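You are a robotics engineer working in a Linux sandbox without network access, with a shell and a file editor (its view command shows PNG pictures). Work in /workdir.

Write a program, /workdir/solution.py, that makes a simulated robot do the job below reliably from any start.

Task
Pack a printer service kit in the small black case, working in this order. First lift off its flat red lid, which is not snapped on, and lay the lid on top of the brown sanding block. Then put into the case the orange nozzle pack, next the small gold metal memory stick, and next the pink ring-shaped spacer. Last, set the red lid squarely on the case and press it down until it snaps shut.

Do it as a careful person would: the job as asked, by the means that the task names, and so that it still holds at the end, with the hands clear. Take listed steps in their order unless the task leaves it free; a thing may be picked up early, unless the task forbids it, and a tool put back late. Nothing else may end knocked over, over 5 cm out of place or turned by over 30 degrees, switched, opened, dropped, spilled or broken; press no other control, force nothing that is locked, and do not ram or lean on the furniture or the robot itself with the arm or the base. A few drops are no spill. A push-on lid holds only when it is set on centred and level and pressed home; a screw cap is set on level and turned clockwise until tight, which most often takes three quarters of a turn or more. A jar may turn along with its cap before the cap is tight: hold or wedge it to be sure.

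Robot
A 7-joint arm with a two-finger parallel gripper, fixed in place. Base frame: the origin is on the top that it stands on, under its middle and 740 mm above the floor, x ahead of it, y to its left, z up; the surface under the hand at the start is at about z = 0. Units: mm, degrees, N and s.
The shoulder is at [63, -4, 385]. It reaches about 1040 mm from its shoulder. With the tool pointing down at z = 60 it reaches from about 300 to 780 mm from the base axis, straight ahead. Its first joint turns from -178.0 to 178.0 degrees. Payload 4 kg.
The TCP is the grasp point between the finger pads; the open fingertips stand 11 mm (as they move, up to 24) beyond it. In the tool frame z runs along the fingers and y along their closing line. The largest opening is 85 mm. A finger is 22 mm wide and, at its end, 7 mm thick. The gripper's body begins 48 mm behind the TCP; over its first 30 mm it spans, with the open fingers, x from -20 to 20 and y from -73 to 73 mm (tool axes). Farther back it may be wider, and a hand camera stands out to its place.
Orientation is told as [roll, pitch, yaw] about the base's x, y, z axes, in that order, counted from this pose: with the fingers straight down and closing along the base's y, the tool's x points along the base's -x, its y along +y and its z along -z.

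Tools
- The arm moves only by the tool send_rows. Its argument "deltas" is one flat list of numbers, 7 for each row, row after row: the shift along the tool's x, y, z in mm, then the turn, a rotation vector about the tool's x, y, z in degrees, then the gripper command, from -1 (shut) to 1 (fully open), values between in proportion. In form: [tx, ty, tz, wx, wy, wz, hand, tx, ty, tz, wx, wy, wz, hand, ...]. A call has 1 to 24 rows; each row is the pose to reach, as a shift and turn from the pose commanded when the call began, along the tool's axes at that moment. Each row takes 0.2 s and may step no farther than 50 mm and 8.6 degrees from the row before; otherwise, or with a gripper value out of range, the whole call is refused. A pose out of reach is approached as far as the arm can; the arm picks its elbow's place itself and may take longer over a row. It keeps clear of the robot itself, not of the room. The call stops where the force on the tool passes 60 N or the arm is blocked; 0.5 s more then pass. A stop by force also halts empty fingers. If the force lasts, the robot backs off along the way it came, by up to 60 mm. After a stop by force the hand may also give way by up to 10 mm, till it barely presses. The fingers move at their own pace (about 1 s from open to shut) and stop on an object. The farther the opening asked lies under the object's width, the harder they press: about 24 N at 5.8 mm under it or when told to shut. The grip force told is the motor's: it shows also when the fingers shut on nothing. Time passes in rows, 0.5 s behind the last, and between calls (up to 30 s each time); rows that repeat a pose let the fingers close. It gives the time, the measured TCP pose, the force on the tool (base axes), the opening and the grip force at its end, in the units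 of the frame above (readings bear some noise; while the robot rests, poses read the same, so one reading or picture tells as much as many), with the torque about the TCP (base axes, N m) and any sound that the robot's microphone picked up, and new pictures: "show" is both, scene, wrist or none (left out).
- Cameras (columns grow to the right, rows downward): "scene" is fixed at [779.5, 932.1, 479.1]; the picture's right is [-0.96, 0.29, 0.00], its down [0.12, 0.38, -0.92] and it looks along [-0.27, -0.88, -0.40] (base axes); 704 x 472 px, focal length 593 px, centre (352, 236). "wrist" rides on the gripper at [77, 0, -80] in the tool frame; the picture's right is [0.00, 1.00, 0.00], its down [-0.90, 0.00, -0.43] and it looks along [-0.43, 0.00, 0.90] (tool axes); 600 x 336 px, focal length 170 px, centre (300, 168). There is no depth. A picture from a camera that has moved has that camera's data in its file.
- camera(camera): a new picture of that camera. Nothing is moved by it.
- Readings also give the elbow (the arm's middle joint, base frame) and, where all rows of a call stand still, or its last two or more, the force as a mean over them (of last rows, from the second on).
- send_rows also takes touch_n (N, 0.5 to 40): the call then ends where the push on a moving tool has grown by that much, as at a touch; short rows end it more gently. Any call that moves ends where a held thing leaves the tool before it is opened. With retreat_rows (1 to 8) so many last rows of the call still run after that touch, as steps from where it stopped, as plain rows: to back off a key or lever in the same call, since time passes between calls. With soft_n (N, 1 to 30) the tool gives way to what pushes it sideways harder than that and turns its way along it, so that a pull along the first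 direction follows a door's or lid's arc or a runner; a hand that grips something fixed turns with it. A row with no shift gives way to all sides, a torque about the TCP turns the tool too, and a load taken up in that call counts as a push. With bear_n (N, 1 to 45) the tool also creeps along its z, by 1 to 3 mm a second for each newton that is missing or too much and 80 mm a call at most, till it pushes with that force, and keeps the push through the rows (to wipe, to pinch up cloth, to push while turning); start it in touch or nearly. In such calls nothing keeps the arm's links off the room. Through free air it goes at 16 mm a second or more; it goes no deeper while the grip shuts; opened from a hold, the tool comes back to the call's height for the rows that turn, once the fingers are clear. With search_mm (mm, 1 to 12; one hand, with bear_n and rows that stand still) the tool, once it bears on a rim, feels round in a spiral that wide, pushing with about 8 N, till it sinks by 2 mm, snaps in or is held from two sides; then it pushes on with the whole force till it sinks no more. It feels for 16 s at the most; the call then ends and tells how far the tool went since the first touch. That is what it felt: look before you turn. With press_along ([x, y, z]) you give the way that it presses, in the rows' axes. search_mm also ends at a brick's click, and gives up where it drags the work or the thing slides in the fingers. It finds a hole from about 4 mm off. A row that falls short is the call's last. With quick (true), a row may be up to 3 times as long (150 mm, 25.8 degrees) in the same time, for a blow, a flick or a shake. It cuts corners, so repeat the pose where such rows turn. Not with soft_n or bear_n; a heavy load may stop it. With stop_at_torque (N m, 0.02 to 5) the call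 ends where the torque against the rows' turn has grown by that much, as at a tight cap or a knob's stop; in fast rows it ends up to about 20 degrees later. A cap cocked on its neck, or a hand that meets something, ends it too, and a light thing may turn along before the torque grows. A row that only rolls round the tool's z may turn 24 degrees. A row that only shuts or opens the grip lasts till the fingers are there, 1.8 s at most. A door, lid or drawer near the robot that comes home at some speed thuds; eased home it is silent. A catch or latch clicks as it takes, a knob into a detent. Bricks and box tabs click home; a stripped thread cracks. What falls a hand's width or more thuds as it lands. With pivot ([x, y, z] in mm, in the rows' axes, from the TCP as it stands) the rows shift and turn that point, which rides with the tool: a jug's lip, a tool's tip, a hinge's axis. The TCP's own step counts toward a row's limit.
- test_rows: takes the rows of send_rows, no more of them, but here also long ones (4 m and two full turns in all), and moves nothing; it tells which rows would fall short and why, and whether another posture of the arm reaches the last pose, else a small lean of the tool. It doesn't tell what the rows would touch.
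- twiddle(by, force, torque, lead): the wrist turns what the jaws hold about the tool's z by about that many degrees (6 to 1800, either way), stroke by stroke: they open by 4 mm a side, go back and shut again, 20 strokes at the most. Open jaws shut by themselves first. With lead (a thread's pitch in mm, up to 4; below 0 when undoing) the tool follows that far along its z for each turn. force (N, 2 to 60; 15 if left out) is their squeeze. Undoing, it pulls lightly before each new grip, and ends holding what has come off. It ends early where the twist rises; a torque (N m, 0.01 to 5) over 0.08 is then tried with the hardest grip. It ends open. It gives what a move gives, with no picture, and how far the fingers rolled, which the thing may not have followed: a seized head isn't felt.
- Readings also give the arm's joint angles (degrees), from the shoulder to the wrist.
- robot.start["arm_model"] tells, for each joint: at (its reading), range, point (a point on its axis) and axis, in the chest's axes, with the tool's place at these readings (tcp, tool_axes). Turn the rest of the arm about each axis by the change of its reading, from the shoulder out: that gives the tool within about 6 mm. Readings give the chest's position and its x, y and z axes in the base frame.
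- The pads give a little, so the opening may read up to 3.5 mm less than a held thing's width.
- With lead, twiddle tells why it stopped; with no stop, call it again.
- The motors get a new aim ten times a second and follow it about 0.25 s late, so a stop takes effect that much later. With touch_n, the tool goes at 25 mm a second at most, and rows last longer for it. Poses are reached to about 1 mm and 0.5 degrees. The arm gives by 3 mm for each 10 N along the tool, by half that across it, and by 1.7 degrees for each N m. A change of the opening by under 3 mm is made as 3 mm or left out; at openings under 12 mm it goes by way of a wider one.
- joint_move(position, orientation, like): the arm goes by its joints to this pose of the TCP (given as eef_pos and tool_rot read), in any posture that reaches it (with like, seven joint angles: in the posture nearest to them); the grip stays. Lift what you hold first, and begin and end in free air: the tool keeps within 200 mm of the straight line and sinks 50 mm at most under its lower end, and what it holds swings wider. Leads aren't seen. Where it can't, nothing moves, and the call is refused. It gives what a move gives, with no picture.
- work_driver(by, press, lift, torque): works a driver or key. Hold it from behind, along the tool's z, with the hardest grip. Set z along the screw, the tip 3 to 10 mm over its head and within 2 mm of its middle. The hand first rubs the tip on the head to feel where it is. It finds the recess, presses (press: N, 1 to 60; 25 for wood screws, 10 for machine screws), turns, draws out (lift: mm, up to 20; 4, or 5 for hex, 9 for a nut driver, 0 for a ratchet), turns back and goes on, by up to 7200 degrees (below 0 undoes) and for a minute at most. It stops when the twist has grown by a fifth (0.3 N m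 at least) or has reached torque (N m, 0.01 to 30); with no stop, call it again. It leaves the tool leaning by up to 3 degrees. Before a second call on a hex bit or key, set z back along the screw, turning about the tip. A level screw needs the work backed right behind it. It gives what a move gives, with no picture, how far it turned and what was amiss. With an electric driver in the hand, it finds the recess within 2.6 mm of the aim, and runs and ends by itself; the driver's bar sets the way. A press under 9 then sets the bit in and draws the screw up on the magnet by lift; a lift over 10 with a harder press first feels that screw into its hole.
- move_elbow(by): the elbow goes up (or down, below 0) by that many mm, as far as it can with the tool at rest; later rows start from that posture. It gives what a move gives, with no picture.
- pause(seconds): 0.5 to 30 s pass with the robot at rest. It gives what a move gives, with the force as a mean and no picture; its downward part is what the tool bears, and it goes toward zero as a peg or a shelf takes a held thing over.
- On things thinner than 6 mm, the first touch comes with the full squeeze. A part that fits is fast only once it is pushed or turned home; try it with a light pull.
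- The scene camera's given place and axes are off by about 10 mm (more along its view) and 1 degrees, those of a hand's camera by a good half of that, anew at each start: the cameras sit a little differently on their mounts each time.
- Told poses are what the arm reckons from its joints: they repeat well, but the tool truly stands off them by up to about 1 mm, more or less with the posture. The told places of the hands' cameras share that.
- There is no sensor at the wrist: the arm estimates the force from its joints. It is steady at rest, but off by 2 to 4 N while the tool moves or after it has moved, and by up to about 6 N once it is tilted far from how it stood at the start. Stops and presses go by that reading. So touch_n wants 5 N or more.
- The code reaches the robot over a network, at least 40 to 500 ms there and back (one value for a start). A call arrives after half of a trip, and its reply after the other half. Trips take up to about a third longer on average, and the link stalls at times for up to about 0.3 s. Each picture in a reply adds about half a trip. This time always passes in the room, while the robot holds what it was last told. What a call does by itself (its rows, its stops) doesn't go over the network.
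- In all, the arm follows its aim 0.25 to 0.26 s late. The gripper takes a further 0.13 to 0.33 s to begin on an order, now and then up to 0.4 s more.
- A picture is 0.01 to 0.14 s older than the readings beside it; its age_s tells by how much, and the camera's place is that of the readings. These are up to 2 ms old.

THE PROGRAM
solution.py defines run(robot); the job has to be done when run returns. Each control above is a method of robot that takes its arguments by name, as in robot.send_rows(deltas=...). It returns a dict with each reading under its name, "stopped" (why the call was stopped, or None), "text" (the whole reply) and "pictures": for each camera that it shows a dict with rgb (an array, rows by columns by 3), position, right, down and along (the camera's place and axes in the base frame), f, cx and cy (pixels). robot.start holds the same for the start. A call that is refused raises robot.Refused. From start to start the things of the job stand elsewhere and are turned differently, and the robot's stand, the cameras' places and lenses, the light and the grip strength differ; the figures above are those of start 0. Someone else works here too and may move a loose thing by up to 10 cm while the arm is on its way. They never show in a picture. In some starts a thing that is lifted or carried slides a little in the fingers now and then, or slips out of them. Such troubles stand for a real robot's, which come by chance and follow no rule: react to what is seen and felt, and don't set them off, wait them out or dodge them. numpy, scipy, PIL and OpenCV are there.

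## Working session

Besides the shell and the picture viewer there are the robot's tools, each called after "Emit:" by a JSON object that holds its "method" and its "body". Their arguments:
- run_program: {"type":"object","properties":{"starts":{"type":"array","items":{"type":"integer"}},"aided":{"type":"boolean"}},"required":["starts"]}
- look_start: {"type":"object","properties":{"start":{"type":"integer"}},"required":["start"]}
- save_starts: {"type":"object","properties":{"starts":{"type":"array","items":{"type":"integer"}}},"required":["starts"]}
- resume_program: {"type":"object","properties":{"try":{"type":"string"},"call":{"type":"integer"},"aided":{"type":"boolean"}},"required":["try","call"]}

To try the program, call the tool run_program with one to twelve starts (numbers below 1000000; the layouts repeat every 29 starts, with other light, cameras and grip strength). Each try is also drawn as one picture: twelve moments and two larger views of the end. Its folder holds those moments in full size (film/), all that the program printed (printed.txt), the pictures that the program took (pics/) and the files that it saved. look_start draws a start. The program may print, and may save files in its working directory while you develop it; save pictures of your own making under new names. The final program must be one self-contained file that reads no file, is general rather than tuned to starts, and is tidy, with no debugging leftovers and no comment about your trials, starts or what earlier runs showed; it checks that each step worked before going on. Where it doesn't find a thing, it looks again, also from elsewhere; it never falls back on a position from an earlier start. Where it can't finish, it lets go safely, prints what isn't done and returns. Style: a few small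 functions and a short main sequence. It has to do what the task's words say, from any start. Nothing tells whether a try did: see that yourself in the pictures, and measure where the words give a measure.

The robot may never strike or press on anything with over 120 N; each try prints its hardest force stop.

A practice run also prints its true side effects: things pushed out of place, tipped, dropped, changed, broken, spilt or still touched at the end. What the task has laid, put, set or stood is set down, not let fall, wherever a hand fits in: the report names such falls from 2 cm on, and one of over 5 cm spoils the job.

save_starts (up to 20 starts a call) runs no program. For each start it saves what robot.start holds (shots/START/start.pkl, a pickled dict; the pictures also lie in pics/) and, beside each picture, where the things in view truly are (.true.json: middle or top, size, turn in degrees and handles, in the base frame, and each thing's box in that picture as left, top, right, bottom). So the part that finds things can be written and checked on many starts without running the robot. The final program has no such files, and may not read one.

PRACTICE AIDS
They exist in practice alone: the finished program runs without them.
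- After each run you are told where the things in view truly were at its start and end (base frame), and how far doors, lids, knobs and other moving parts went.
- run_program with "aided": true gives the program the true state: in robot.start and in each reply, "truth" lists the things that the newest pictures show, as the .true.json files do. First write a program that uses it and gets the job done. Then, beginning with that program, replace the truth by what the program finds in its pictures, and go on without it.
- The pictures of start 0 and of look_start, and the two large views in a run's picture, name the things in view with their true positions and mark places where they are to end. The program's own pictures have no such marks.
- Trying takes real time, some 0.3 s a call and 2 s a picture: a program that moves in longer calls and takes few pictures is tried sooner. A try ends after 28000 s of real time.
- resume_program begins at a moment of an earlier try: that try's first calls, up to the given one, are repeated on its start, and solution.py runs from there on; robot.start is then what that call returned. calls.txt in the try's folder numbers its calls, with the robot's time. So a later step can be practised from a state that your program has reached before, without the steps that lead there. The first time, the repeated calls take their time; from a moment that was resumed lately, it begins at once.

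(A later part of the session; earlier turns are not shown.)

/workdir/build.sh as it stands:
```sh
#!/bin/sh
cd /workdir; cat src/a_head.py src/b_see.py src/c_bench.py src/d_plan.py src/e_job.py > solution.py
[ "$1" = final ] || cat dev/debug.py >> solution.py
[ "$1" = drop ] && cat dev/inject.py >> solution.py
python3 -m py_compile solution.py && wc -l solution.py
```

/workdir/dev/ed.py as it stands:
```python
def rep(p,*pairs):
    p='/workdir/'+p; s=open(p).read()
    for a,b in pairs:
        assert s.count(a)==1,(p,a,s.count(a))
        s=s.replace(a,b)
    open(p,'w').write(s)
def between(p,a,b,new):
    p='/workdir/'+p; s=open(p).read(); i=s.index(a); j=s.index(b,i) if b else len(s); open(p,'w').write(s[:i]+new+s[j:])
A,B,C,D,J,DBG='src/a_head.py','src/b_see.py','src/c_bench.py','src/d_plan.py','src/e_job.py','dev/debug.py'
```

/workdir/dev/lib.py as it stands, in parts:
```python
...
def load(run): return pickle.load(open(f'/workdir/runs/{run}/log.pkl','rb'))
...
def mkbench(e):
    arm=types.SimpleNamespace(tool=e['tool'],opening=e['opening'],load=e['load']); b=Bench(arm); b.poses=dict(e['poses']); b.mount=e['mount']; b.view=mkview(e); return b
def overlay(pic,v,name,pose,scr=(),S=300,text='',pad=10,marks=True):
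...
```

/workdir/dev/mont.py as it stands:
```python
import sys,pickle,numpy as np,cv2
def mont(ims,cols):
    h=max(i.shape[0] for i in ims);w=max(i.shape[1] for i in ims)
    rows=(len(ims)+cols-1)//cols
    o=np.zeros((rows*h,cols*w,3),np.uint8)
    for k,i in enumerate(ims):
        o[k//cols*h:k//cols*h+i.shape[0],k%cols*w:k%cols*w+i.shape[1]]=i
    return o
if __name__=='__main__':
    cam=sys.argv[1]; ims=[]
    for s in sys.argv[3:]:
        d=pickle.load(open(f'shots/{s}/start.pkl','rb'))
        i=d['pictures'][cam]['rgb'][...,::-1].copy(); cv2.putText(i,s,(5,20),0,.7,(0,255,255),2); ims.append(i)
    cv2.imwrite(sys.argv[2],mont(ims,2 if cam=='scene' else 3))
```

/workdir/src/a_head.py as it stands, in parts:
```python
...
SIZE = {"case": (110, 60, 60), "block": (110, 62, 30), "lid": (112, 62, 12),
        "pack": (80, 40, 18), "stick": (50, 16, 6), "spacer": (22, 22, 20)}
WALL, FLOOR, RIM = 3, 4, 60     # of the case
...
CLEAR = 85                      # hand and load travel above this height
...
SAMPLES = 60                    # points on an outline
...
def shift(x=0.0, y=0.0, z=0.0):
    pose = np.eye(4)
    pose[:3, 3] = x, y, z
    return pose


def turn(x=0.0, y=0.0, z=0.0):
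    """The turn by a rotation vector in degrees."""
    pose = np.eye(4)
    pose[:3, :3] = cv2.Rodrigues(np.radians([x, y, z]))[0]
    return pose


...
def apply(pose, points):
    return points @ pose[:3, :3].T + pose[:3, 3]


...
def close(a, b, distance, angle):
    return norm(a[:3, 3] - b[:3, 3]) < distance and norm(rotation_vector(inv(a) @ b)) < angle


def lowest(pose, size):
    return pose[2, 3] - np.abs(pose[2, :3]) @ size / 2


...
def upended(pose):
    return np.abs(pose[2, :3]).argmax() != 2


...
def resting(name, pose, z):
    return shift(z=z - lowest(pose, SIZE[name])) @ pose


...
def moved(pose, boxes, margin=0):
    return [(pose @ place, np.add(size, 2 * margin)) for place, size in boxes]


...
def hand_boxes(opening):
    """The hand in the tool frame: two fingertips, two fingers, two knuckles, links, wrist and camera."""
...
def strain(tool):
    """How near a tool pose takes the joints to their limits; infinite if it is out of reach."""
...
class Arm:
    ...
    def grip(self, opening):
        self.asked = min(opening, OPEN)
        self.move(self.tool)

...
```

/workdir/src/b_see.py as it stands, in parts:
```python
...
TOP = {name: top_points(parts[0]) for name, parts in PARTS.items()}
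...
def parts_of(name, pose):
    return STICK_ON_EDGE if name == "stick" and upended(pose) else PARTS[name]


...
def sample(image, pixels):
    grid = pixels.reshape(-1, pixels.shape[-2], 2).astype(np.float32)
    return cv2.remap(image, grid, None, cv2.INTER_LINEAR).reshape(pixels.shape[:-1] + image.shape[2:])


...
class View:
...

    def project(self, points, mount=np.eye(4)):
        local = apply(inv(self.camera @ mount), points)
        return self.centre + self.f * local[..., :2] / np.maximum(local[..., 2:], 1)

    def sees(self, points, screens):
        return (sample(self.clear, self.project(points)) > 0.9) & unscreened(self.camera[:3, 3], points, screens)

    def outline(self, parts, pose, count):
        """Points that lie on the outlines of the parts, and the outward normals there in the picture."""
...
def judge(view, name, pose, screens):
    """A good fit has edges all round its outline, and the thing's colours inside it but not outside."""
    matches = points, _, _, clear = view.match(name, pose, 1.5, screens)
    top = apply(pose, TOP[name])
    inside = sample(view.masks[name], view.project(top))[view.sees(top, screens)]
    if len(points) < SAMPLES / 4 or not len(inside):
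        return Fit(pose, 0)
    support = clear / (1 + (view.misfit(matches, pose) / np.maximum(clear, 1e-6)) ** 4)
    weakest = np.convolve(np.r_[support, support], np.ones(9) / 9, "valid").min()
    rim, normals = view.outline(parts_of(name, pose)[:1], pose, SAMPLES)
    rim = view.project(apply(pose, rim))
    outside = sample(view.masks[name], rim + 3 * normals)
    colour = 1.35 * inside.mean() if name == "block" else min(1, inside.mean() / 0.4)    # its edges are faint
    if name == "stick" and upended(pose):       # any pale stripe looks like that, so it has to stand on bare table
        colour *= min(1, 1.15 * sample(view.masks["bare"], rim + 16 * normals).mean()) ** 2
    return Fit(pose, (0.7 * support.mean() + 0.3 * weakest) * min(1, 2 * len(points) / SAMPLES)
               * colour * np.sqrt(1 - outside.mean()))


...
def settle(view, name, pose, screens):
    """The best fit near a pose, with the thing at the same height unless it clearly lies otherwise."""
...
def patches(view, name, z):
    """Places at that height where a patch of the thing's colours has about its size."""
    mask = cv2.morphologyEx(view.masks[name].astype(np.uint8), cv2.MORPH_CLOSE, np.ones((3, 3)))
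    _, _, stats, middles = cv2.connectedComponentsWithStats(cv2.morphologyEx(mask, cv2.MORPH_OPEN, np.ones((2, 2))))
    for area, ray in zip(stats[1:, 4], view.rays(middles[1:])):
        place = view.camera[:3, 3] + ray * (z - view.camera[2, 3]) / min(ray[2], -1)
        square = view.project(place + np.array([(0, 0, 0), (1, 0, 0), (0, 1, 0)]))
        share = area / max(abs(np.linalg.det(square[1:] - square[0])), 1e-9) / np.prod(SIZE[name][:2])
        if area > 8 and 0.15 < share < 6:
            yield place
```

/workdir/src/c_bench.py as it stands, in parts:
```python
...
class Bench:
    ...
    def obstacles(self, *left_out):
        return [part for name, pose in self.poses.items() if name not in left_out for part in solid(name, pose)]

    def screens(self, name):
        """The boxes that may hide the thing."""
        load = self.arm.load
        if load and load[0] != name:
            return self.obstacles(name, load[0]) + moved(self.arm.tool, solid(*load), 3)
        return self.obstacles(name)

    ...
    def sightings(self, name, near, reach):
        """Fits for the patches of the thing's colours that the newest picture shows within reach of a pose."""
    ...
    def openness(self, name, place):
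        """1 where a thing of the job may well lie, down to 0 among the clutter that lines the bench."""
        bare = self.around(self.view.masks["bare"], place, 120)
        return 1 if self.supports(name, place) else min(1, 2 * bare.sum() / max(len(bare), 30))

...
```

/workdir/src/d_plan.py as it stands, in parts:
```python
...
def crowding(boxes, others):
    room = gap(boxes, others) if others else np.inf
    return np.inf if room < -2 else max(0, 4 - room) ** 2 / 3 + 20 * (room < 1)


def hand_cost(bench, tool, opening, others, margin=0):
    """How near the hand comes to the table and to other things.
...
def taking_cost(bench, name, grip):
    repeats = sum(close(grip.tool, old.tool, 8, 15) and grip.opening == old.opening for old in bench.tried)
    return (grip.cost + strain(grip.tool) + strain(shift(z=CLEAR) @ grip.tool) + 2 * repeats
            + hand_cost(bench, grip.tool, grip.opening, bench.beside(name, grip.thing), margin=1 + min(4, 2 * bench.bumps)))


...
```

Emit:
{"method": "run_program", "body": {"starts": [30,31,32,36,38,40], "aided": true}}

```text
start 30: the program ran to its end; ended at 598 s after 334 calls; force stops 0; side effects: none; picture: runs/031_start30/film.png
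truly, at the start (base frame, mm): fuse case lid middle [363.0, 228.0, 67.0], turned -57.0 degrees; sanding block middle [381.0, 68.0, 15.0], turned -62.0 degrees; nozzle pack middle [708.0, 428.0, 9.0], turned 170.0 degrees; fuse case middle [362.0, 228.0, 30.0], turned -57.0 degrees; metal memory stick middle [414.0, 406.0, 3.0], turned -171.0 degrees; pink printed spacer middle [470.0, 124.0, 10.0], turned 34.0 degrees; sponge middle [250.0, 150.0, 16.0]
truly, at the end (base frame, mm): fuse case lid middle [365.0, 228.0, 67.0], turned -58.0 degrees; sanding block middle [381.0, 68.0, 15.0], turned -62.0 degrees; fuse case middle [364.0, 228.0, 30.0], turned -57.0 degrees; sponge middle [250.0, 150.0, 16.0]; tweezer leaf middle [437.0, -36.0, 4.0], turned to -0.0 degrees (shut 0.0, open 4.0); steel tweezers middle [434.0, -30.0, 4.0], turned 166.0 degrees; pink printed cube middle [588.0, -38.0, 13.0], turned 116.0 degrees; grey printed bracket middle [490.0, -102.0, 18.0], turned -32.0 degrees; wire brush middle [300.0, -118.0, 20.0], turned -179.0 degrees; microfibre cloth middle [23.0, 55.0, 3.0], its own corners [[174.0, 222.0, 3.0], [-142.0, 205.0, 4.0], [-128.0, -111.0, 3.0], [190.0, -96.0, 5.0]], 100% lying open; stuck first layer middle [750.0, 140.0, 9.0], turned 180.0 degrees; blue printed gear middle [585.0, -100.0, 10.0], turned 79.0 degrees; spare build plate middle [750.0, 140.0, 3.0], turned 180.0 degrees
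truly, parts that move: tweezer leaf turns from 0 (shut) to 4 (open) degrees: -0 at the start, -0 to -0 on the way, -0 at the end
89 DROP lid [423.  92.  92.]
92 RETRY the lid slipped out
151 DROP pack [548. 339. 114.]
154 RETRY the pack slipped out
182 DROP pack [377. 251. 112.]
185 RETRY the pack slipped out
230 LAID pack True [500. 300. 109.] [ 35.  45.  -0. 120. -10. -16.   6.]
230 RETRY the pack had to be moved first
298 DROP stick [399. 275.  88.]
300 RETRY the stick slipped out
340 LAID stick True [560. 308. 105.] [31. 56.  0. 75.  0. 49. -3.]
340 RETRY the stick had to be moved first
401 DROP spacer [396. 176.  97.]
403 RETRY the spacer slipped out
545 LAID lid True [519. 310. 107.] [ 61.  67.   0. 118. -60. -67.  -4.]
545 RETRY the lid didn't snap shut
end 598 snapped True cpu 49

start 31: the program ran to its end; ended at 1208 s after 498 calls; force stops 0; side effects: none; picture: runs/031_start31/film.png
truly, at the start (base frame, mm): fuse case lid middle [388.0, 207.0, 67.0], turned 180.0 degrees; sanding block middle [526.0, 74.0, 15.0], turned 29.0 degrees; nozzle pack middle [394.0, 310.0, 9.0], turned 177.0 degrees; fuse case middle [388.0, 207.0, 30.0], turned 180.0 degrees; metal memory stick middle [240.0, 448.0, 3.0], turned -161.0 degrees; pink printed spacer middle [561.0, 393.0, 10.0], turned 130.0 degrees; steel tweezers middle [434.0, -30.0, 4.0], turned 166.0 degrees; tweezer leaf middle [437.0, -36.0, 4.0], turned to -0.0 degrees (shut 0.0, open 4.0); grey printed bracket middle [490.0, -102.0, 18.0], turned -32.0 degrees; pink printed cube middle [588.0, -38.0, 13.0], turned 116.0 degrees; blue printed gear middle [585.0, -100.0, 10.0], turned 79.0 degrees; cross screwdriver middle [480.0, -170.0, 15.0], turned -178.0 degrees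; blue printed hook middle [651.0, -73.0, 8.0], turned -106.0 degrees; wire brush middle [300.0, -118.0, 20.0], turned -179.0 degrees; green printed cube middle [710.0, -15.0, 13.0], turned -143.0 degrees; insulating tape middle [280.0, -320.0, 430.0], turned 180.0 degrees
truly, at the end (base frame, mm): fuse case lid middle [387.0, 234.0, 67.0], turned 4.0 degrees; sanding block middle [528.0, 72.0, 15.0], turned 32.0 degrees; fuse case middle [388.0, 234.0, 30.0], turned -176.0 degrees; sponge middle [250.0, 150.0, 16.0]; tweezer leaf middle [437.0, -36.0, 4.0], turned to -0.0 degrees (shut 0.0, open 4.0); steel tweezers middle [434.0, -30.0, 4.0], turned 166.0 degrees; pink printed cube middle [588.0, -38.0, 13.0], turned 116.0 degrees; grey printed bracket middle [490.0, -102.0, 18.0], turned -32.0 degrees; wire brush middle [300.0, -118.0, 20.0], turned -179.0 degrees; stuck first layer middle [750.0, 140.0, 9.0], turned 180.0 degrees; spare build plate middle [750.0, 140.0, 3.0], turned 180.0 degrees; blue printed gear middle [585.0, -100.0, 10.0], turned 79.0 degrees; green printed cube middle [710.0, -15.0, 13.0], turned -143.0 degrees; microfibre cloth middle [23.0, 55.0, 3.0], its own corners [[173.0, 222.0, 3.0], [-142.0, 205.0, 4.0], [-128.0, -111.0, 3.0], [190.0, -96.0, 5.0]], 100% lying open; blue printed hook middle [651.0, -73.0, 8.0], turned -106.0 degrees
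truly, parts that move: tweezer leaf turns from 0 (shut) to 4 (open) degrees: -0 at the start, -0 to -0 on the way, -0 at the end
116 DROP lid [460. 170.  92.]
120 RETRY the lid slipped out
133 LAID lid False [410. 249. 250.] [ 37.  16.  -1. 129.  16.  10. -22.]
150 DRAGGED lid
150 RETRY the lid had to be moved first
215 DROP pack [384. 312. 127.]
217 heard thud
219 RETRY the pack slipped out
250 DROP pack [394. 298. 129.]
254 RETRY the pack slipped out
361 DROP stick [408. 170.  91.]
364 RETRY the stick slipped out
399 RETRY the fingers missed the stick
436 LAID stick False [425. 174. 122.] [ 25.  40.  -0. 110.  -1.  34.  -2.]
453 RETRY the stick wasn't felt where it was seen
471 confirm stick [416. 173.   3.] False pic 64
489 confirm stick [416. 173.   3.] False pic 67
508 confirm stick [287. 476.   8.] False pic 70
525 LAID stick False [445. 179. 250.] [ 25.  16.  -2. 130.  13.  10. -17.]
543 RETRY the stick wasn't felt where it was seen
561 confirm stick [416. 173.   3.] False pic 76
571 confirm stick [416. 173.   3.] False pic 78
608 confirm stick [285. 476.   8.] False pic 83
626 LAID stick False [446. 179. 250.] [ 25.  16.  -1. 130.  14.  10. -17.]
644 RETRY the stick wasn't felt where it was seen
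662 confirm stick [416. 173.   3.] False pic 89
680 confirm stick [416. 173.   3.] False pic 92
699 confirm stick [289. 476.   8.] False pic 95
716 LAID stick False [446. 179. 250.] [ 24.  16.  -3. 129.  14.  10. -18.]
735 RETRY the stick wasn't felt where it was seen
756 LAID stick False [445. 179. 250.] [ 28.  16.   3. 130.   7.  10. -10.]
780 DRAGGED stick
780 RETRY the stick had to be moved first
799 LAID stick False [444. 179. 250.] [ 27.  16.   1. 130.   9.  10. -13.]
823 DRAGGED stick
823 RETRY the stick had to be moved first
885 LAID stick True [455. 378. 107.] [43. 66. -1. 55. -1. 80. -3.]
885 RETRY the stick had to be moved first
964 RETRY the fingers missed the spacer
982 RETRY the spacer has moved
1012 DROP spacer [400. 236.  97.]
1015 RETRY the spacer slipped out
1142 LAID lid True [583. 292. 107.] [ 32.  68.   1. 125.  -4. -78.  -2.]
1142 RETRY the lid didn't snap shut
end 1207 snapped True cpu 101

start 32: the program ran to its end; ended at 605 s after 328 calls; force stops 0; side effects: none; picture: runs/031_start32/film.png
truly, at the start (base frame, mm): fuse case lid middle [443.0, -104.0, 67.0], turned 98.0 degrees; sanding block middle [203.0, -221.0, 15.0], turned -116.0 degrees; nozzle pack middle [442.0, -274.0, 9.0], turned -173.0 degrees; fuse case middle [443.0, -105.0, 30.0], turned 98.0 degrees; metal memory stick middle [598.0, 2.0, 3.0], turned -44.0 degrees; pink printed spacer middle [433.0, 71.0, 10.0], turned -111.0 degrees; pink printed cube middle [389.0, -443.0, 13.0], turned 71.0 degrees; steel tweezers middle [285.0, -328.0, 4.0], turned 121.0 degrees; tweezer leaf middle [284.0, -334.0, 4.0], turned to -0.0 degrees (shut 0.0, open 4.0); grey printed bracket middle [274.0, -419.0, 18.0], turned -77.0 degrees; blue printed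 gear middle [343.0, -484.0, 10.0], turned 34.0 degrees; green printed cube middle [491.0, -513.0, 13.0], turned 172.0 degrees; blue printed hook middle [408.0, -512.0, 8.0], turned -151.0 degrees; stuck first layer middle [629.0, -431.0, 9.0], turned 135.0 degrees; ruler middle [555.0, -506.0, 2.0], turned 135.0 degrees; spare build plate middle [629.0, -431.0, 3.0], turned 135.0 degrees
truly, at the end (base frame, mm): fuse case lid middle [444.0, -104.0, 67.0], turned -81.0 degrees; sanding block middle [203.0, -221.0, 15.0], turned -115.0 degrees; fuse case middle [444.0, -104.0, 30.0], turned 98.0 degrees; sponge middle [275.0, -68.0, 16.0]; tweezer leaf middle [284.0, -334.0, 4.0], turned to -0.0 degrees (shut 0.0, open 4.0); steel tweezers middle [285.0, -328.0, 4.0], turned 121.0 degrees; pink printed cube middle [389.0, -443.0, 13.0], turned 71.0 degrees; grey printed bracket middle [274.0, -419.0, 18.0], turned -77.0 degrees; wire brush middle [129.0, -296.0, 20.0], turned 136.0 degrees; stuck first layer middle [629.0, -431.0, 9.0], turned 135.0 degrees; spare build plate middle [629.0, -431.0, 3.0], turned 135.0 degrees; blue printed gear middle [343.0, -484.0, 10.0], turned 34.0 degrees; green printed cube middle [491.0, -513.0, 13.0], turned 172.0 degrees; microfibre cloth middle [55.0, 22.0, 3.0], its own corners [[280.0, 35.0, 3.0], [45.0, 245.0, 4.0], [-169.0, 12.0, 3.0], [66.0, -203.0, 5.0]], 100% lying open; blue printed hook middle [408.0, -512.0, 8.0], turned -151.0 degrees
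truly, parts that move: tweezer leaf turns from 0 (shut) to 4 (open) degrees: -0 at the start, -0 to -0 on the way, -0 at the end; sliding caliper jaw slides from 0 (shut) to 150 (open) mm: 21 at the start, 21 to 21 on the way, 21 at the end
96 DROP lid [ 420. -129.   99.]
100 RETRY the lid slipped out
110 LAID lid False [ 465. -120.  250.] [-17.  16.   0. 130.  -6.  10.   9.]
117 RETRY the lid wasn't felt where it was seen
129 LAID lid False [ 465. -120.  250.] [-19.  16.  -2. 130.  -5.  10.   8.]
143 DRAGGED lid
143 RETRY the lid had to be moved first
153 LAID lid False [ 466. -115.  250.] [-18.  16.  -1. 130.  -5.  10.   8.]
167 DRAGGED lid
167 RETRY the lid had to be moved first
243 DROP pack [ 401. -214.  107.]
247 RETRY the pack slipped out
275 DROP pack [ 360. -199.  112.]
278 RETRY the pack slipped out
339 DROP stick [537. -33.  91.]
340 heard thud
342 RETRY the stick slipped out
410 DROP spacer [ 453. -159.   97.]
413 RETRY the spacer slipped out
549 LAID lid True [ 580. -171.  107.] [-46.  67.  -1. 120.  58. -68.   6.]
549 RETRY the lid didn't snap shut
end 604 snapped True cpu 46

start 36: the program ran to its end; ended at 526 s after 281 calls; force stops 0; side effects: none; picture: runs/031_start36/film.png
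truly, at the start (base frame, mm): fuse case lid middle [533.0, 204.0, 67.0], turned 149.0 degrees; sanding block middle [363.0, 115.0, 15.0], turned -50.0 degrees; nozzle pack middle [848.0, 286.0, 9.0], turned 102.0 degrees; fuse case middle [534.0, 204.0, 30.0], turned 149.0 degrees; metal memory stick middle [204.0, 392.0, 3.0], turned -143.0 degrees; pink printed spacer middle [603.0, 428.0, 10.0], turned -37.0 degrees; cross screwdriver middle [480.0, -170.0, 15.0], turned -178.0 degrees; grey printed bracket middle [490.0, -102.0, 18.0], turned -32.0 degrees; blue printed gear middle [585.0, -100.0, 10.0], turned 79.0 degrees; pink printed cube middle [588.0, -38.0, 13.0], turned 116.0 degrees; steel tweezers middle [434.0, -30.0, 4.0], turned 166.0 degrees; tweezer leaf middle [437.0, -36.0, 4.0], turned to -0.0 degrees (shut 0.0, open 4.0); hex key middle [670.0, -165.0, 3.0], turned -175.0 degrees; blue printed hook middle [651.0, -73.0, 8.0], turned -106.0 degrees; parts bin middle [465.0, -335.0, 63.0], turned 180.0 degrees; white printed spacer middle [698.0, -116.0, 10.0], turned 42.0 degrees
truly, at the end (base frame, mm): fuse case lid middle [535.0, 204.0, 67.0], turned 149.0 degrees; sanding block middle [363.0, 115.0, 15.0], turned -50.0 degrees; fuse case middle [535.0, 205.0, 30.0], turned 149.0 degrees; stuck first layer middle [750.0, 140.0, 9.0], turned 180.0 degrees; spare build plate middle [750.0, 140.0, 3.0], turned 180.0 degrees; pink printed cube middle [588.0, -38.0, 13.0], turned 116.0 degrees; steel tweezers middle [434.0, -30.0, 4.0], turned 166.0 degrees; tweezer leaf middle [437.0, -36.0, 4.0], turned to -0.0 degrees (shut 0.0, open 4.0); green printed cube middle [710.0, -15.0, 13.0], turned -143.0 degrees; ruler middle [750.0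, 35.0, 2.0], turned 180.0 degrees; sponge middle [250.0, 150.0, 16.0]; blue printed hook middle [651.0, -73.0, 8.0], turned -106.0 degrees; grey printed bracket middle [490.0, -102.0, 18.0], turned -32.0 degrees; blue printed gear middle [585.0, -100.0, 10.0], turned 79.0 degrees; orange printed gear middle [765.0, -50.0, 10.0], turned 180.0 degrees; white printed spacer middle [698.0, -116.0, 10.0], turned 42.0 degrees
truly, parts that move: tweezer leaf turns from 0 (shut) to 4 (open) degrees: -0 at the start, -0 to -0 on the way, -0 at the end
132 DROP lid [518. 200.  99.]
135 RETRY the lid slipped out
192 RETRY the fingers missed the pack
218 RETRY the pack has moved
244 DROP pack [711. 329. 106.]
246 heard thud
248 RETRY the pack slipped out
288 DROP pack [560. 349. 100.]
290 heard thud
292 RETRY the pack slipped out
367 DROP stick [213. 384.  98.]
368 heard thud
370 RETRY the stick slipped out
439 DROP spacer [560. 389. 100.]
441 heard thud
442 RETRY the spacer slipped out
end 525 snapped True cpu 42

start 38: the program ran to its end; ended at 420 s after 199 calls; force stops 0; side effects: none; picture: runs/031_start38/film.png
truly, at the start (base frame, mm): fuse case lid middle [575.0, 199.0, 67.0], turned 90.0 degrees; sanding block middle [424.0, 96.0, 15.0], turned 44.0 degrees; nozzle pack middle [721.0, 356.0, 9.0], turned 139.0 degrees; fuse case middle [575.0, 198.0, 30.0], turned 90.0 degrees; metal memory stick middle [368.0, 260.0, 3.0], turned -103.0 degrees; pink printed spacer middle [569.0, 284.0, 10.0], turned 169.0 degrees; cross screwdriver middle [480.0, -170.0, 15.0], turned -178.0 degrees; blue printed gear middle [585.0, -100.0, 10.0], turned 79.0 degrees; grey printed bracket middle [490.0, -102.0, 18.0], turned -32.0 degrees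; orange filament spool middle [610.0, -380.0, 453.0], turned -140.0 degrees; pink printed cube middle [588.0, -38.0, 13.0], turned 116.0 degrees; hex key middle [670.0, -165.0, 3.0], turned -175.0 degrees; blue printed hook middle [651.0, -73.0, 8.0], turned -106.0 degrees; masking tape middle [390.0, -380.0, 433.0], turned 180.0 degrees; white printed spacer middle [698.0, -116.0, 10.0], turned 42.0 degrees; parts bin middle [465.0, -335.0, 63.0], turned 180.0 degrees
truly, at the end (base frame, mm): fuse case lid middle [425.0, 94.0, 36.0], turned 44.0 degrees; sanding block middle [425.0, 95.0, 15.0], turned 44.0 degrees; nozzle pack middle [522.0, 229.0, 9.0], turned -87.0 degrees; fuse case middle [574.0, 200.0, 30.0], turned 91.0 degrees; metal memory stick middle [368.0, 260.0, 3.0], turned -103.0 degrees; pink printed spacer middle [569.0, 284.0, 10.0], turned 169.0 degrees; stuck first layer middle [750.0, 140.0, 9.0], turned 180.0 degrees; pink printed cube middle [588.0, -38.0, 13.0], turned 116.0 degrees; spare build plate middle [750.0, 140.0, 3.0], turned 180.0 degrees; steel tweezers middle [434.0, -30.0, 4.0], turned 166.0 degrees; tweezer leaf middle [437.0, -36.0, 4.0], turned to -0.0 degrees (shut 0.0, open 4.0); green printed cube middle [710.0, -15.0, 13.0], turned -143.0 degrees; sponge middle [250.0, 150.0, 16.0]; ruler middle [750.0, 35.0, 2.0], turned 180.0 degrees; grey printed bracket middle [490.0, -102.0, 18.0], turned -32.0 degrees; blue printed hook middle [651.0, -73.0, 8.0], turned -106.0 degrees
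truly, parts that move: tweezer leaf turns from 0 (shut) to 4 (open) degrees: -0 at the start, -0 to -0 on the way, -0 at the end
113 DROP lid [400. 123.  91.]
116 RETRY the lid slipped out
188 DROP pack [506. 216. 121.]
191 RETRY the pack slipped out
239 RETRY the pack slipped out
278 DROP pack [521. 181. 122.]
281 RETRY the pack slipped out
328 confirm case [575. 197.  30.] False pic 52
333 confirm case [575. 197.  30.] False pic 53
362 confirm case [-10. 521.  30.] False pic 58
Stopped: the case can't be found. Not done: put the nozzle pack into the case; put the memory stick into the case; put the spacer into the case; snap the lid shut on the case.
end 420 snapped False cpu 31

start 40: the program ran to its end; ended at 407 s after 223 calls; force stops 0; side effects: none; picture: runs/031_start40/film.png
truly, at the start (base frame, mm): fuse case lid middle [407.0, 157.0, 67.0], turned -122.0 degrees; sanding block middle [533.0, 16.0, 15.0], turned -175.0 degrees; nozzle pack middle [650.0, 354.0, 9.0], turned -92.0 degrees; fuse case middle [407.0, 157.0, 30.0], turned -122.0 degrees; metal memory stick middle [342.0, 295.0, 3.0], turned 138.0 degrees; pink printed spacer middle [567.0, 298.0, 10.0], turned 72.0 degrees; steel tweezers middle [434.0, -80.0, 4.0], turned 166.0 degrees; tweezer leaf middle [437.0, -86.0, 4.0], turned to -0.0 degrees (shut 0.0, open 4.0); sponge middle [250.0, 100.0, 16.0]; pink printed cube middle [588.0, -88.0, 13.0], turned 116.0 degrees; grey printed bracket middle [490.0, -152.0, 18.0], turned -32.0 degrees
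truly, at the end (base frame, mm): fuse case lid middle [534.0, 17.0, 36.0], turned -174.0 degrees; sanding block middle [534.0, 16.0, 15.0], turned -175.0 degrees; nozzle pack middle [402.0, 152.0, 13.0], turned -122.0 degrees; fuse case middle [407.0, 157.0, 30.0], turned -122.0 degrees; metal memory stick middle [411.0, 240.0, 8.0], turned 161.0 degrees; pink printed spacer middle [566.0, 303.0, 10.0], turned 72.0 degrees; tweezer leaf middle [437.0, -86.0, 4.0], turned to -0.0 degrees (shut 0.0, open 4.0); steel tweezers middle [434.0, -80.0, 4.0], turned 166.0 degrees; grey printed bracket middle [490.0, -152.0, 18.0], turned -32.0 degrees; cross screwdriver middle [480.0, -220.0, 15.0], turned -178.0 degrees; wire brush middle [300.0, -168.0, 20.0], turned -179.0 degrees; pink printed cube middle [588.0, -88.0, 13.0], turned 116.0 degrees; blue printed gear middle [585.0, -150.0, 10.0], turned 79.0 degrees; insulating tape middle [280.0, -370.0, 430.0], turned 180.0 degrees; pliers middle [259.0, -262.0, 8.0], turned 180.0 degrees; sponge middle [250.0, 100.0, 16.0]
truly, parts that move: tweezer leaf turns from 0 (shut) to 4 (open) degrees: -0 at the start, -0 to -0 on the way, -0 at the end; sliding caliper jaw slides from 0 (shut) to 150 (open) mm: 21 at the start, 21 to 21 on the way, 21 at the end
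86 DROP lid [504. 124.  93.]
87 heard thud
88 RETRY the lid slipped out
138 RETRY the fingers met something beside the pack
153 RETRY the pack has moved
177 DROP pack [594. 259. 106.]
180 RETRY the pack slipped out
208 heard thud
208 RETRY the pack slipped out
237 DROP pack [510. 129. 123.]
240 RETRY the pack slipped out
318 DROP stick [404. 228.  95.]
320 RETRY the stick slipped out
349 confirm stick [408. 157.   7.] False pic 62
352 confirm stick [491. 426.   8.] False pic 63
362 confirm stick [588. 426.   8.] False pic 65
365 confirm stick [297. 425.   8.] False pic 66
377 confirm stick [416. 238.   3.] False pic 68
388 confirm stick [ 126. -281.    3.] False pic 70
404 confirm stick [ 391. -175.    3.] False pic 73
Stopped: the stick can't be found. Not done: put the memory stick into the case; put the spacer into the case; snap the lid shut on the case.
end 407 snapped False cpu 47
```

```bash
cd /workdir && grep -v '#' runs/031_start38/events.txt | cut -c1-110 | sed -n '/^281 RETRY/,/^333 confirm/p' | tr '\n' ';'; cat > /tmp/q.py <<'E'
import sys; sys.path.insert(0,'/workdir/dev')
from lib import *
ims=[]
L=load('031_start38')
for k in (50,51,52,53):
    e=L[k]; b=mkbench(e); ims.append(overlay(e['pic'],b.view,'case',e['poses']['case'],b.screens('case'),S=300,pad=40,text=f"38 {k}"))
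L=load('031_start40'); t=resting('stick',shift(411,240)@turn(z=161)@turn(x=90),0); n=0
for k in range(55,len(L)):
    e=L[k]; b=mkbench(e)
    if b.view.sees(t[None,:3,3],b.obstacles('stick'))[0]:
        f=settle(b.view,'stick',t,b.screens('stick')); d=norm(b.view.camera[:3,3]-t[:3,3]); print(k,round(d),round(f.score,2),end='; ')
        if d<420 and n<6: n+=1; ims.append(overlay(e['pic'],b.view,'stick',t,S=300,pad=30,text=f"40 {k} {f.score:.2f}",marks=False))
cv2.imwrite('/tmp/o.png',mont(ims,5))
E
OMP_NUM_THREADS=1 python3 /tmp/q.py
```

```text
281 RETRY the pack slipped out;pic 46 wrist;pic 47 wrist;292 fit pack 0.85 [-0.2, 0.6, 0.0] moved 0;pic 48 wrist;294 fit pack 0.85 [0.7, 0.6, 0.0] moved 1;294 confirm pack [523. 229.   9.] True pic 48;294 grip pack (40, 60, 2.0, array([526., 186.,  27.]), 18);pic 49 wrist;303 fit pack 0.89 [-0.0, 1.5, 0.0] moved 1;303 grip pack (40, 60, 2.0, array([526., 187.,  27.]), 18);pic 50 wrist;325 load pack [36.3  0.1 31.6] [0.4, 1.7, -1.7];325 fit case 0.09 [52.8, -2.1, -131.0] moved 10;325 not spotted case pic 50;pic 51 wrist;pic 52 wrist;328 fit case 0.0 [-20.0, 144.7, -233.0] moved 5;328 confirm case [575. 197.  30.] False pic 52;pic 53 wrist;333 fit case 0.0 [-105.4, -15.7, -248.0] moved 13;333 confirm case [575. 197.  30.] False pic 53;55 215 0.0; 56 178 0.0; 57 199 0.37; 58 371 0.28; 59 344 0.2; 62 321 0.31; 64 360 0.16; 66 315 0.21; 67 385 0.25; 68 314 0.28; 
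```

View /tmp/o.png

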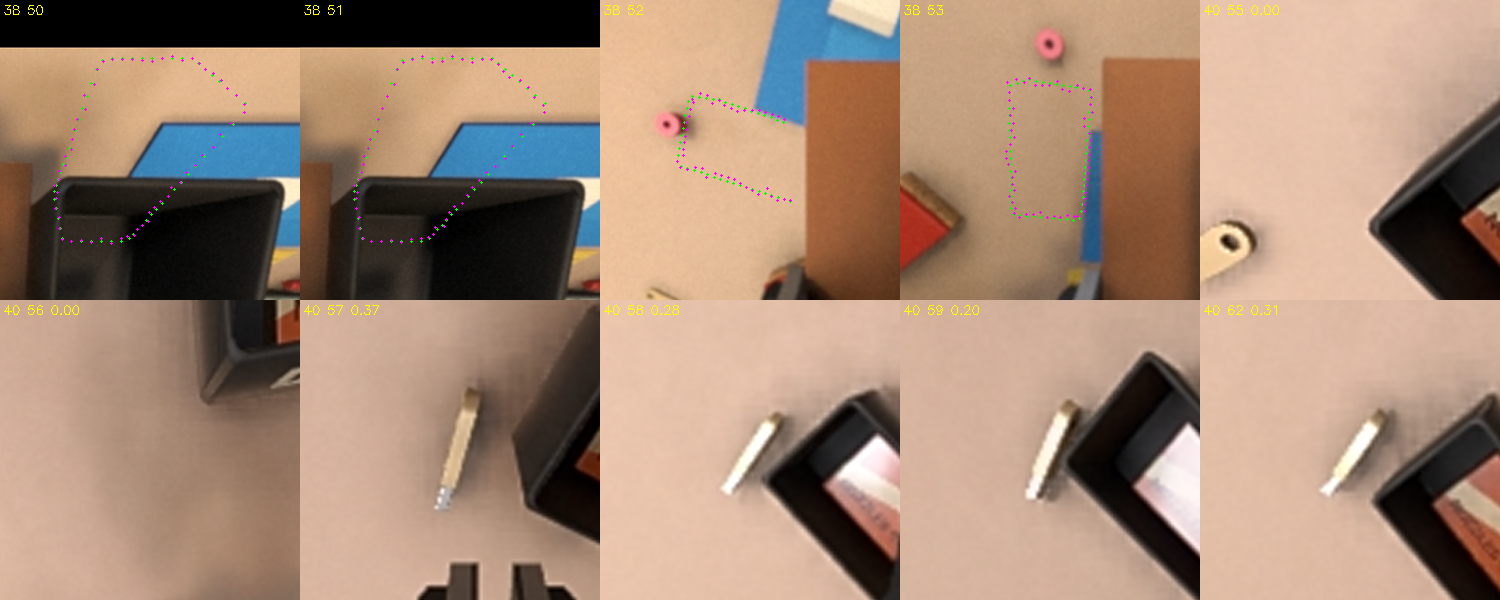

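```bash
cd /workdir && cat > /tmp/q.py <<'E'
import sys; sys.path.insert(0,'/workdir/dev')
from lib import *
L=load('031_start40'); ims=[]
for k in (57,58,59,62,66,68,69):
    e=L[k]; b=mkbench(e); b.taken={'stick'}; v=b.view
    fits=[f for f in b.sightings('stick',shift(411,240),60)]
    best=max((settle(v,'stick',resting('stick',shift(411,240)@turn(z=y)@turn(x=90),0),b.screens('stick')) for y in (161,-19)),key=lambda f:f.score)
    pose=best.pose; rim,n=v.outline(parts_of('stick',pose)[:1],pose,SAMPLES); rim=v.project(apply(pose,rim))
    print(k,[(round(f.score,2),bool(upended(f.pose))) for f in fits],'true',round(best.score,2),'inside',sample(v.masks['stick'],v.project(apply(pose,TOP['stick']))).mean().round(2),'bare',sample(v.masks['bare'],rim+16*n).mean().round(2),'out',sample(v.masks['stick'],rim+3*n).mean().round(2))
    if k in (57,58,68):
        ims.append(overlay(e['pic'],v,'stick',pose,S=250,pad=20))
        ims.append(overlay({'rgb':(np.dstack([v.masks['stick'],v.masks['bare'],0*v.clear])*255).astype(np.uint8)},v,'stick',pose,S=250,pad=20,marks=False))
cv2.imwrite('/tmp/o.png',np.hstack(ims))
E
OMP_NUM_THREADS=1 python3 /tmp/q.py
```

```text
57 [(np.float64(0.29), False), (np.float64(0.37), True)] true 0.37 inside 0.95 bare 0.6 out 0.0
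58 [(np.float64(0.21), False), (np.float64(0.28), True)] true 0.28 inside 0.57 bare 0.55 out 0.05
59 [(np.float64(0.34), False), (np.float64(0.17), True)] true 0.2 inside 0.95 bare 0.6 out 0.04
62 [(np.float64(0.31), False), (np.float64(0.32), True)] true 0.33 inside 0.83 bare 0.59 out 0.06
66 [(np.float64(0.35), False), (np.float64(0.34), True)] true 0.33 inside 0.66 bare 0.76 out 0.0
68 [(np.float64(0.32), False), (np.float64(0.34), True)] true 0.34 inside 0.97 bare 0.62 out 0.05
69 [] true 0 inside 0.0 bare 0.0 out 0.0
```

View /tmp/o.png

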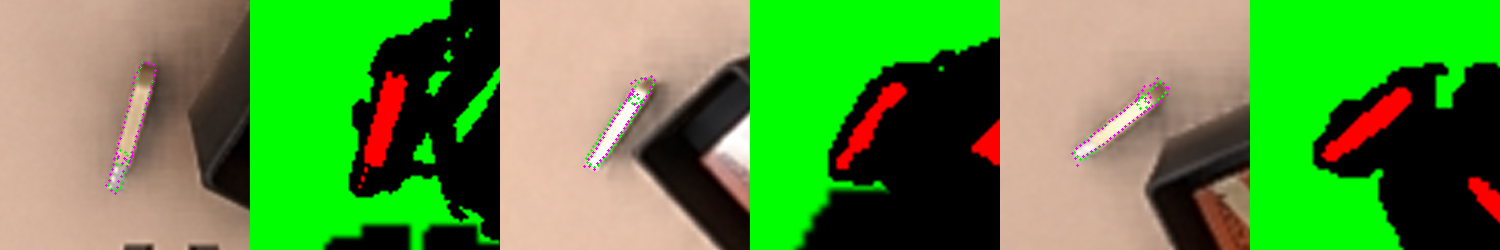

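```bash
cd /workdir/dev && cat > edge_test.py <<'E'
"""scores of stick-on-edge sightings in logged pictures taken while the stick was being searched for"""
import sys; sys.path.insert(0,'/workdir/dev')
from lib import *
true,false=[],[]
for run in sys.argv[1:]:
    L=load(run); ks=[k for k,e in enumerate(L) if 'stick' not in e['poses'] and 'spacer' in e['poses'] and not e['load']]
    for k in ks[:14]:
        e=L[k]; b=mkbench(e); b.taken={'stick'}; t=e['seen'].get('stick')
        for f in b.sightings('stick',b.view.camera,480):
            if upended(f.pose):
                s=round(float(f.score*b.openness('stick',f.pose[:,3])),2)
                (true if t and norm(f.pose[:2,3]-t['centre'][:2])<12 and t['centre'][2] in(8,30) else false).append((s,run[4:],k,f.pose[:3,3].round().astype(int).tolist()))
print('true',[x[0] for x in sorted(true,reverse=True)]); print('false',sorted(false,reverse=True)[:7])
E
export OMP_NUM_THREADS=1; R1="031_start40 031_start31 031_start30 031_start32"; R2="030_start39 030_start35 030_start33 023_start72 031_start36"
(python3 edge_test.py $R1 > /tmp/a1 & python3 edge_test.py $R2 > /tmp/a2; wait); cat /tmp/a1 /tmp/a2
python3 - <<'E'
from ed import *
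rep(B,('''    def project(self, points''','''    def at_height(self, pixels, z):
        rays = self.rays(pixels)
        return self.camera[:3, 3] + rays * (z - self.camera[2, 3]) / np.minimum(rays[:, 2:], -1)

    def project(self, points'''),
('''    for area, ray in zip(stats[1:, 4], view.rays(middles[1:])):
        place = view.camera[:3, 3] + ray * (z - view.camera[2, 3]) / min(ray[2], -1)
''','''    for area, place in zip(stats[1:, 4], view.at_height(middles[1:], z)):
'''),
('''        colour *= min(1, 1.15 * sample(view.masks["bare"], rim + 16 * normals).mean()) ** 2
''','''        ring = rim + 16 * normals
        bare = sample(view.masks["bare"], ring)[view.sees(view.at_height(ring, 0), moved(np.eye(4), screens, 10))]
        colour *= min(1, 1.15 * bare.sum() / max(len(bare), SAMPLES / 2)) ** 2
'''))
rep(D,('''    repeats = sum(close(grip.tool, old.tool, 8, 15) and grip.opening == old.opening for old in bench.tried)
    return (grip.cost + strain(grip.tool) + strain(shift(z=CLEAR) @ grip.tool) + 2 * repeats
            + hand_cost(bench, grip.tool, grip.opening, bench.beside(name, grip.thing), margin=1 + min(4, 2 * bench.bumps)))
''','''    """How well the open hand fits in round the thing, and the fingers close on nothing else."""
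    beside = bench.beside(name, grip.thing)
    repeats = sum(close(grip.tool, old.tool, 8, 15) and grip.opening == old.opening for old in bench.tried)
    return (grip.cost + strain(grip.tool) + strain(shift(z=CLEAR) @ grip.tool) + 2 * repeats
            + hand_cost(bench, grip.tool, grip.opening, beside, margin=1 + min(4, 2 * bench.bumps))
            + crowding(moved(grip.tool, hand_boxes(grip.width)[:4]), beside))
'''))
E
(python3 edge_test.py $R1 > /tmp/a1 & python3 edge_test.py $R2 > /tmp/a2; wait); cat /tmp/a1 /tmp/a2
```

```text
true [0.37, 0.34, 0.32, 0.28, 0.24, 0.24, 0.17]
false [(0.44, 'start31', 65, [287, 476, 8]), (0.43, 'start40', 61, [491, 426, 8]), (0.43, 'start30', 57, [422, 475, 8]), (0.43, 'start30', 52, [286, 474, 8]), (0.42, 'start40', 61, [588, 426, 8]), (0.41, 'start40', 62, [415, 425, 8]), (0.41, 'start30', 57, [424, 475, 8])]
true []
false [(0.41, 'start72', 36, [268, 326, 8]), (0.34, 'start39', 68, [604, 359, 8]), (0.34, 'start33', 52, [477, 4, 8]), (0.32, 'start39', 69, [487, 480, 8]), (0.31, 'start39', 64, [419, 477, 8]), (0.31, 'start39', 64, [300, 478, 8]), (0.31, 'start39', 64, [298, 478, 8])]
true [0.77, 0.7, 0.7, 0.66, 0.6, 0.39, 0.35]
false [(0.44, 'start31', 65, [287, 476, 8]), (0.43, 'start40', 61, [491, 426, 8]), (0.43, 'start30', 57, [422, 475, 8]), (0.43, 'start30', 52, [286, 474, 8]), (0.42, 'start40', 61, [588, 426, 8]), (0.41, 'start40', 66, [423, 237, 8]), (0.41, 'start40', 62, [415, 425, 8])]
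true []
false [(0.52, 'start72', 35, [380, 215, 30]), (0.41, 'start72', 36, [268, 326, 8]), (0.4, 'start72', 43, [368, 220, 30]), (0.34, 'start39', 68, [604, 359, 8]), (0.34, 'start33', 52, [477, 4, 8]), (0.32, 'start72', 35, [241, 244, 8]), (0.32, 'start39', 69, [487, 480, 8])]
```

```bash
cd /workdir/dev && python3 - <<'E'
from ed import *
rep(B,('''        colour *= min(1, 1.15 * bare.sum() / max(len(bare), SAMPLES / 2)) ** 2
''','''        colour *= min(1, 1.15 * bare.sum() / max(len(bare), SAMPLES / 2)) ** 2 * (lowest(pose, SIZE[name]) < FLOOR)
'''))
E
cd ..; ./build.sh drop; OMP_NUM_THREADS=1 python3 dev/plan_test.py $(seq 0 28) | grep -c . ; OMP_NUM_THREADS=1 python3 dev/plan_test.py $(seq 0 28) | grep LAY
```

```text
1201 solution.py
29
5 0+1|1+1|stick LAY 2+0 w50 l0>0 t0 j[  9  56 101][19 73 52]|1+2|1+0 press 0 2s
7 1+0|pack LAY 4+0 w80 l30>30 t0 j[-6 79 44][ 22  59 129]|0+2|1+2|1+0 press 0 2s
```

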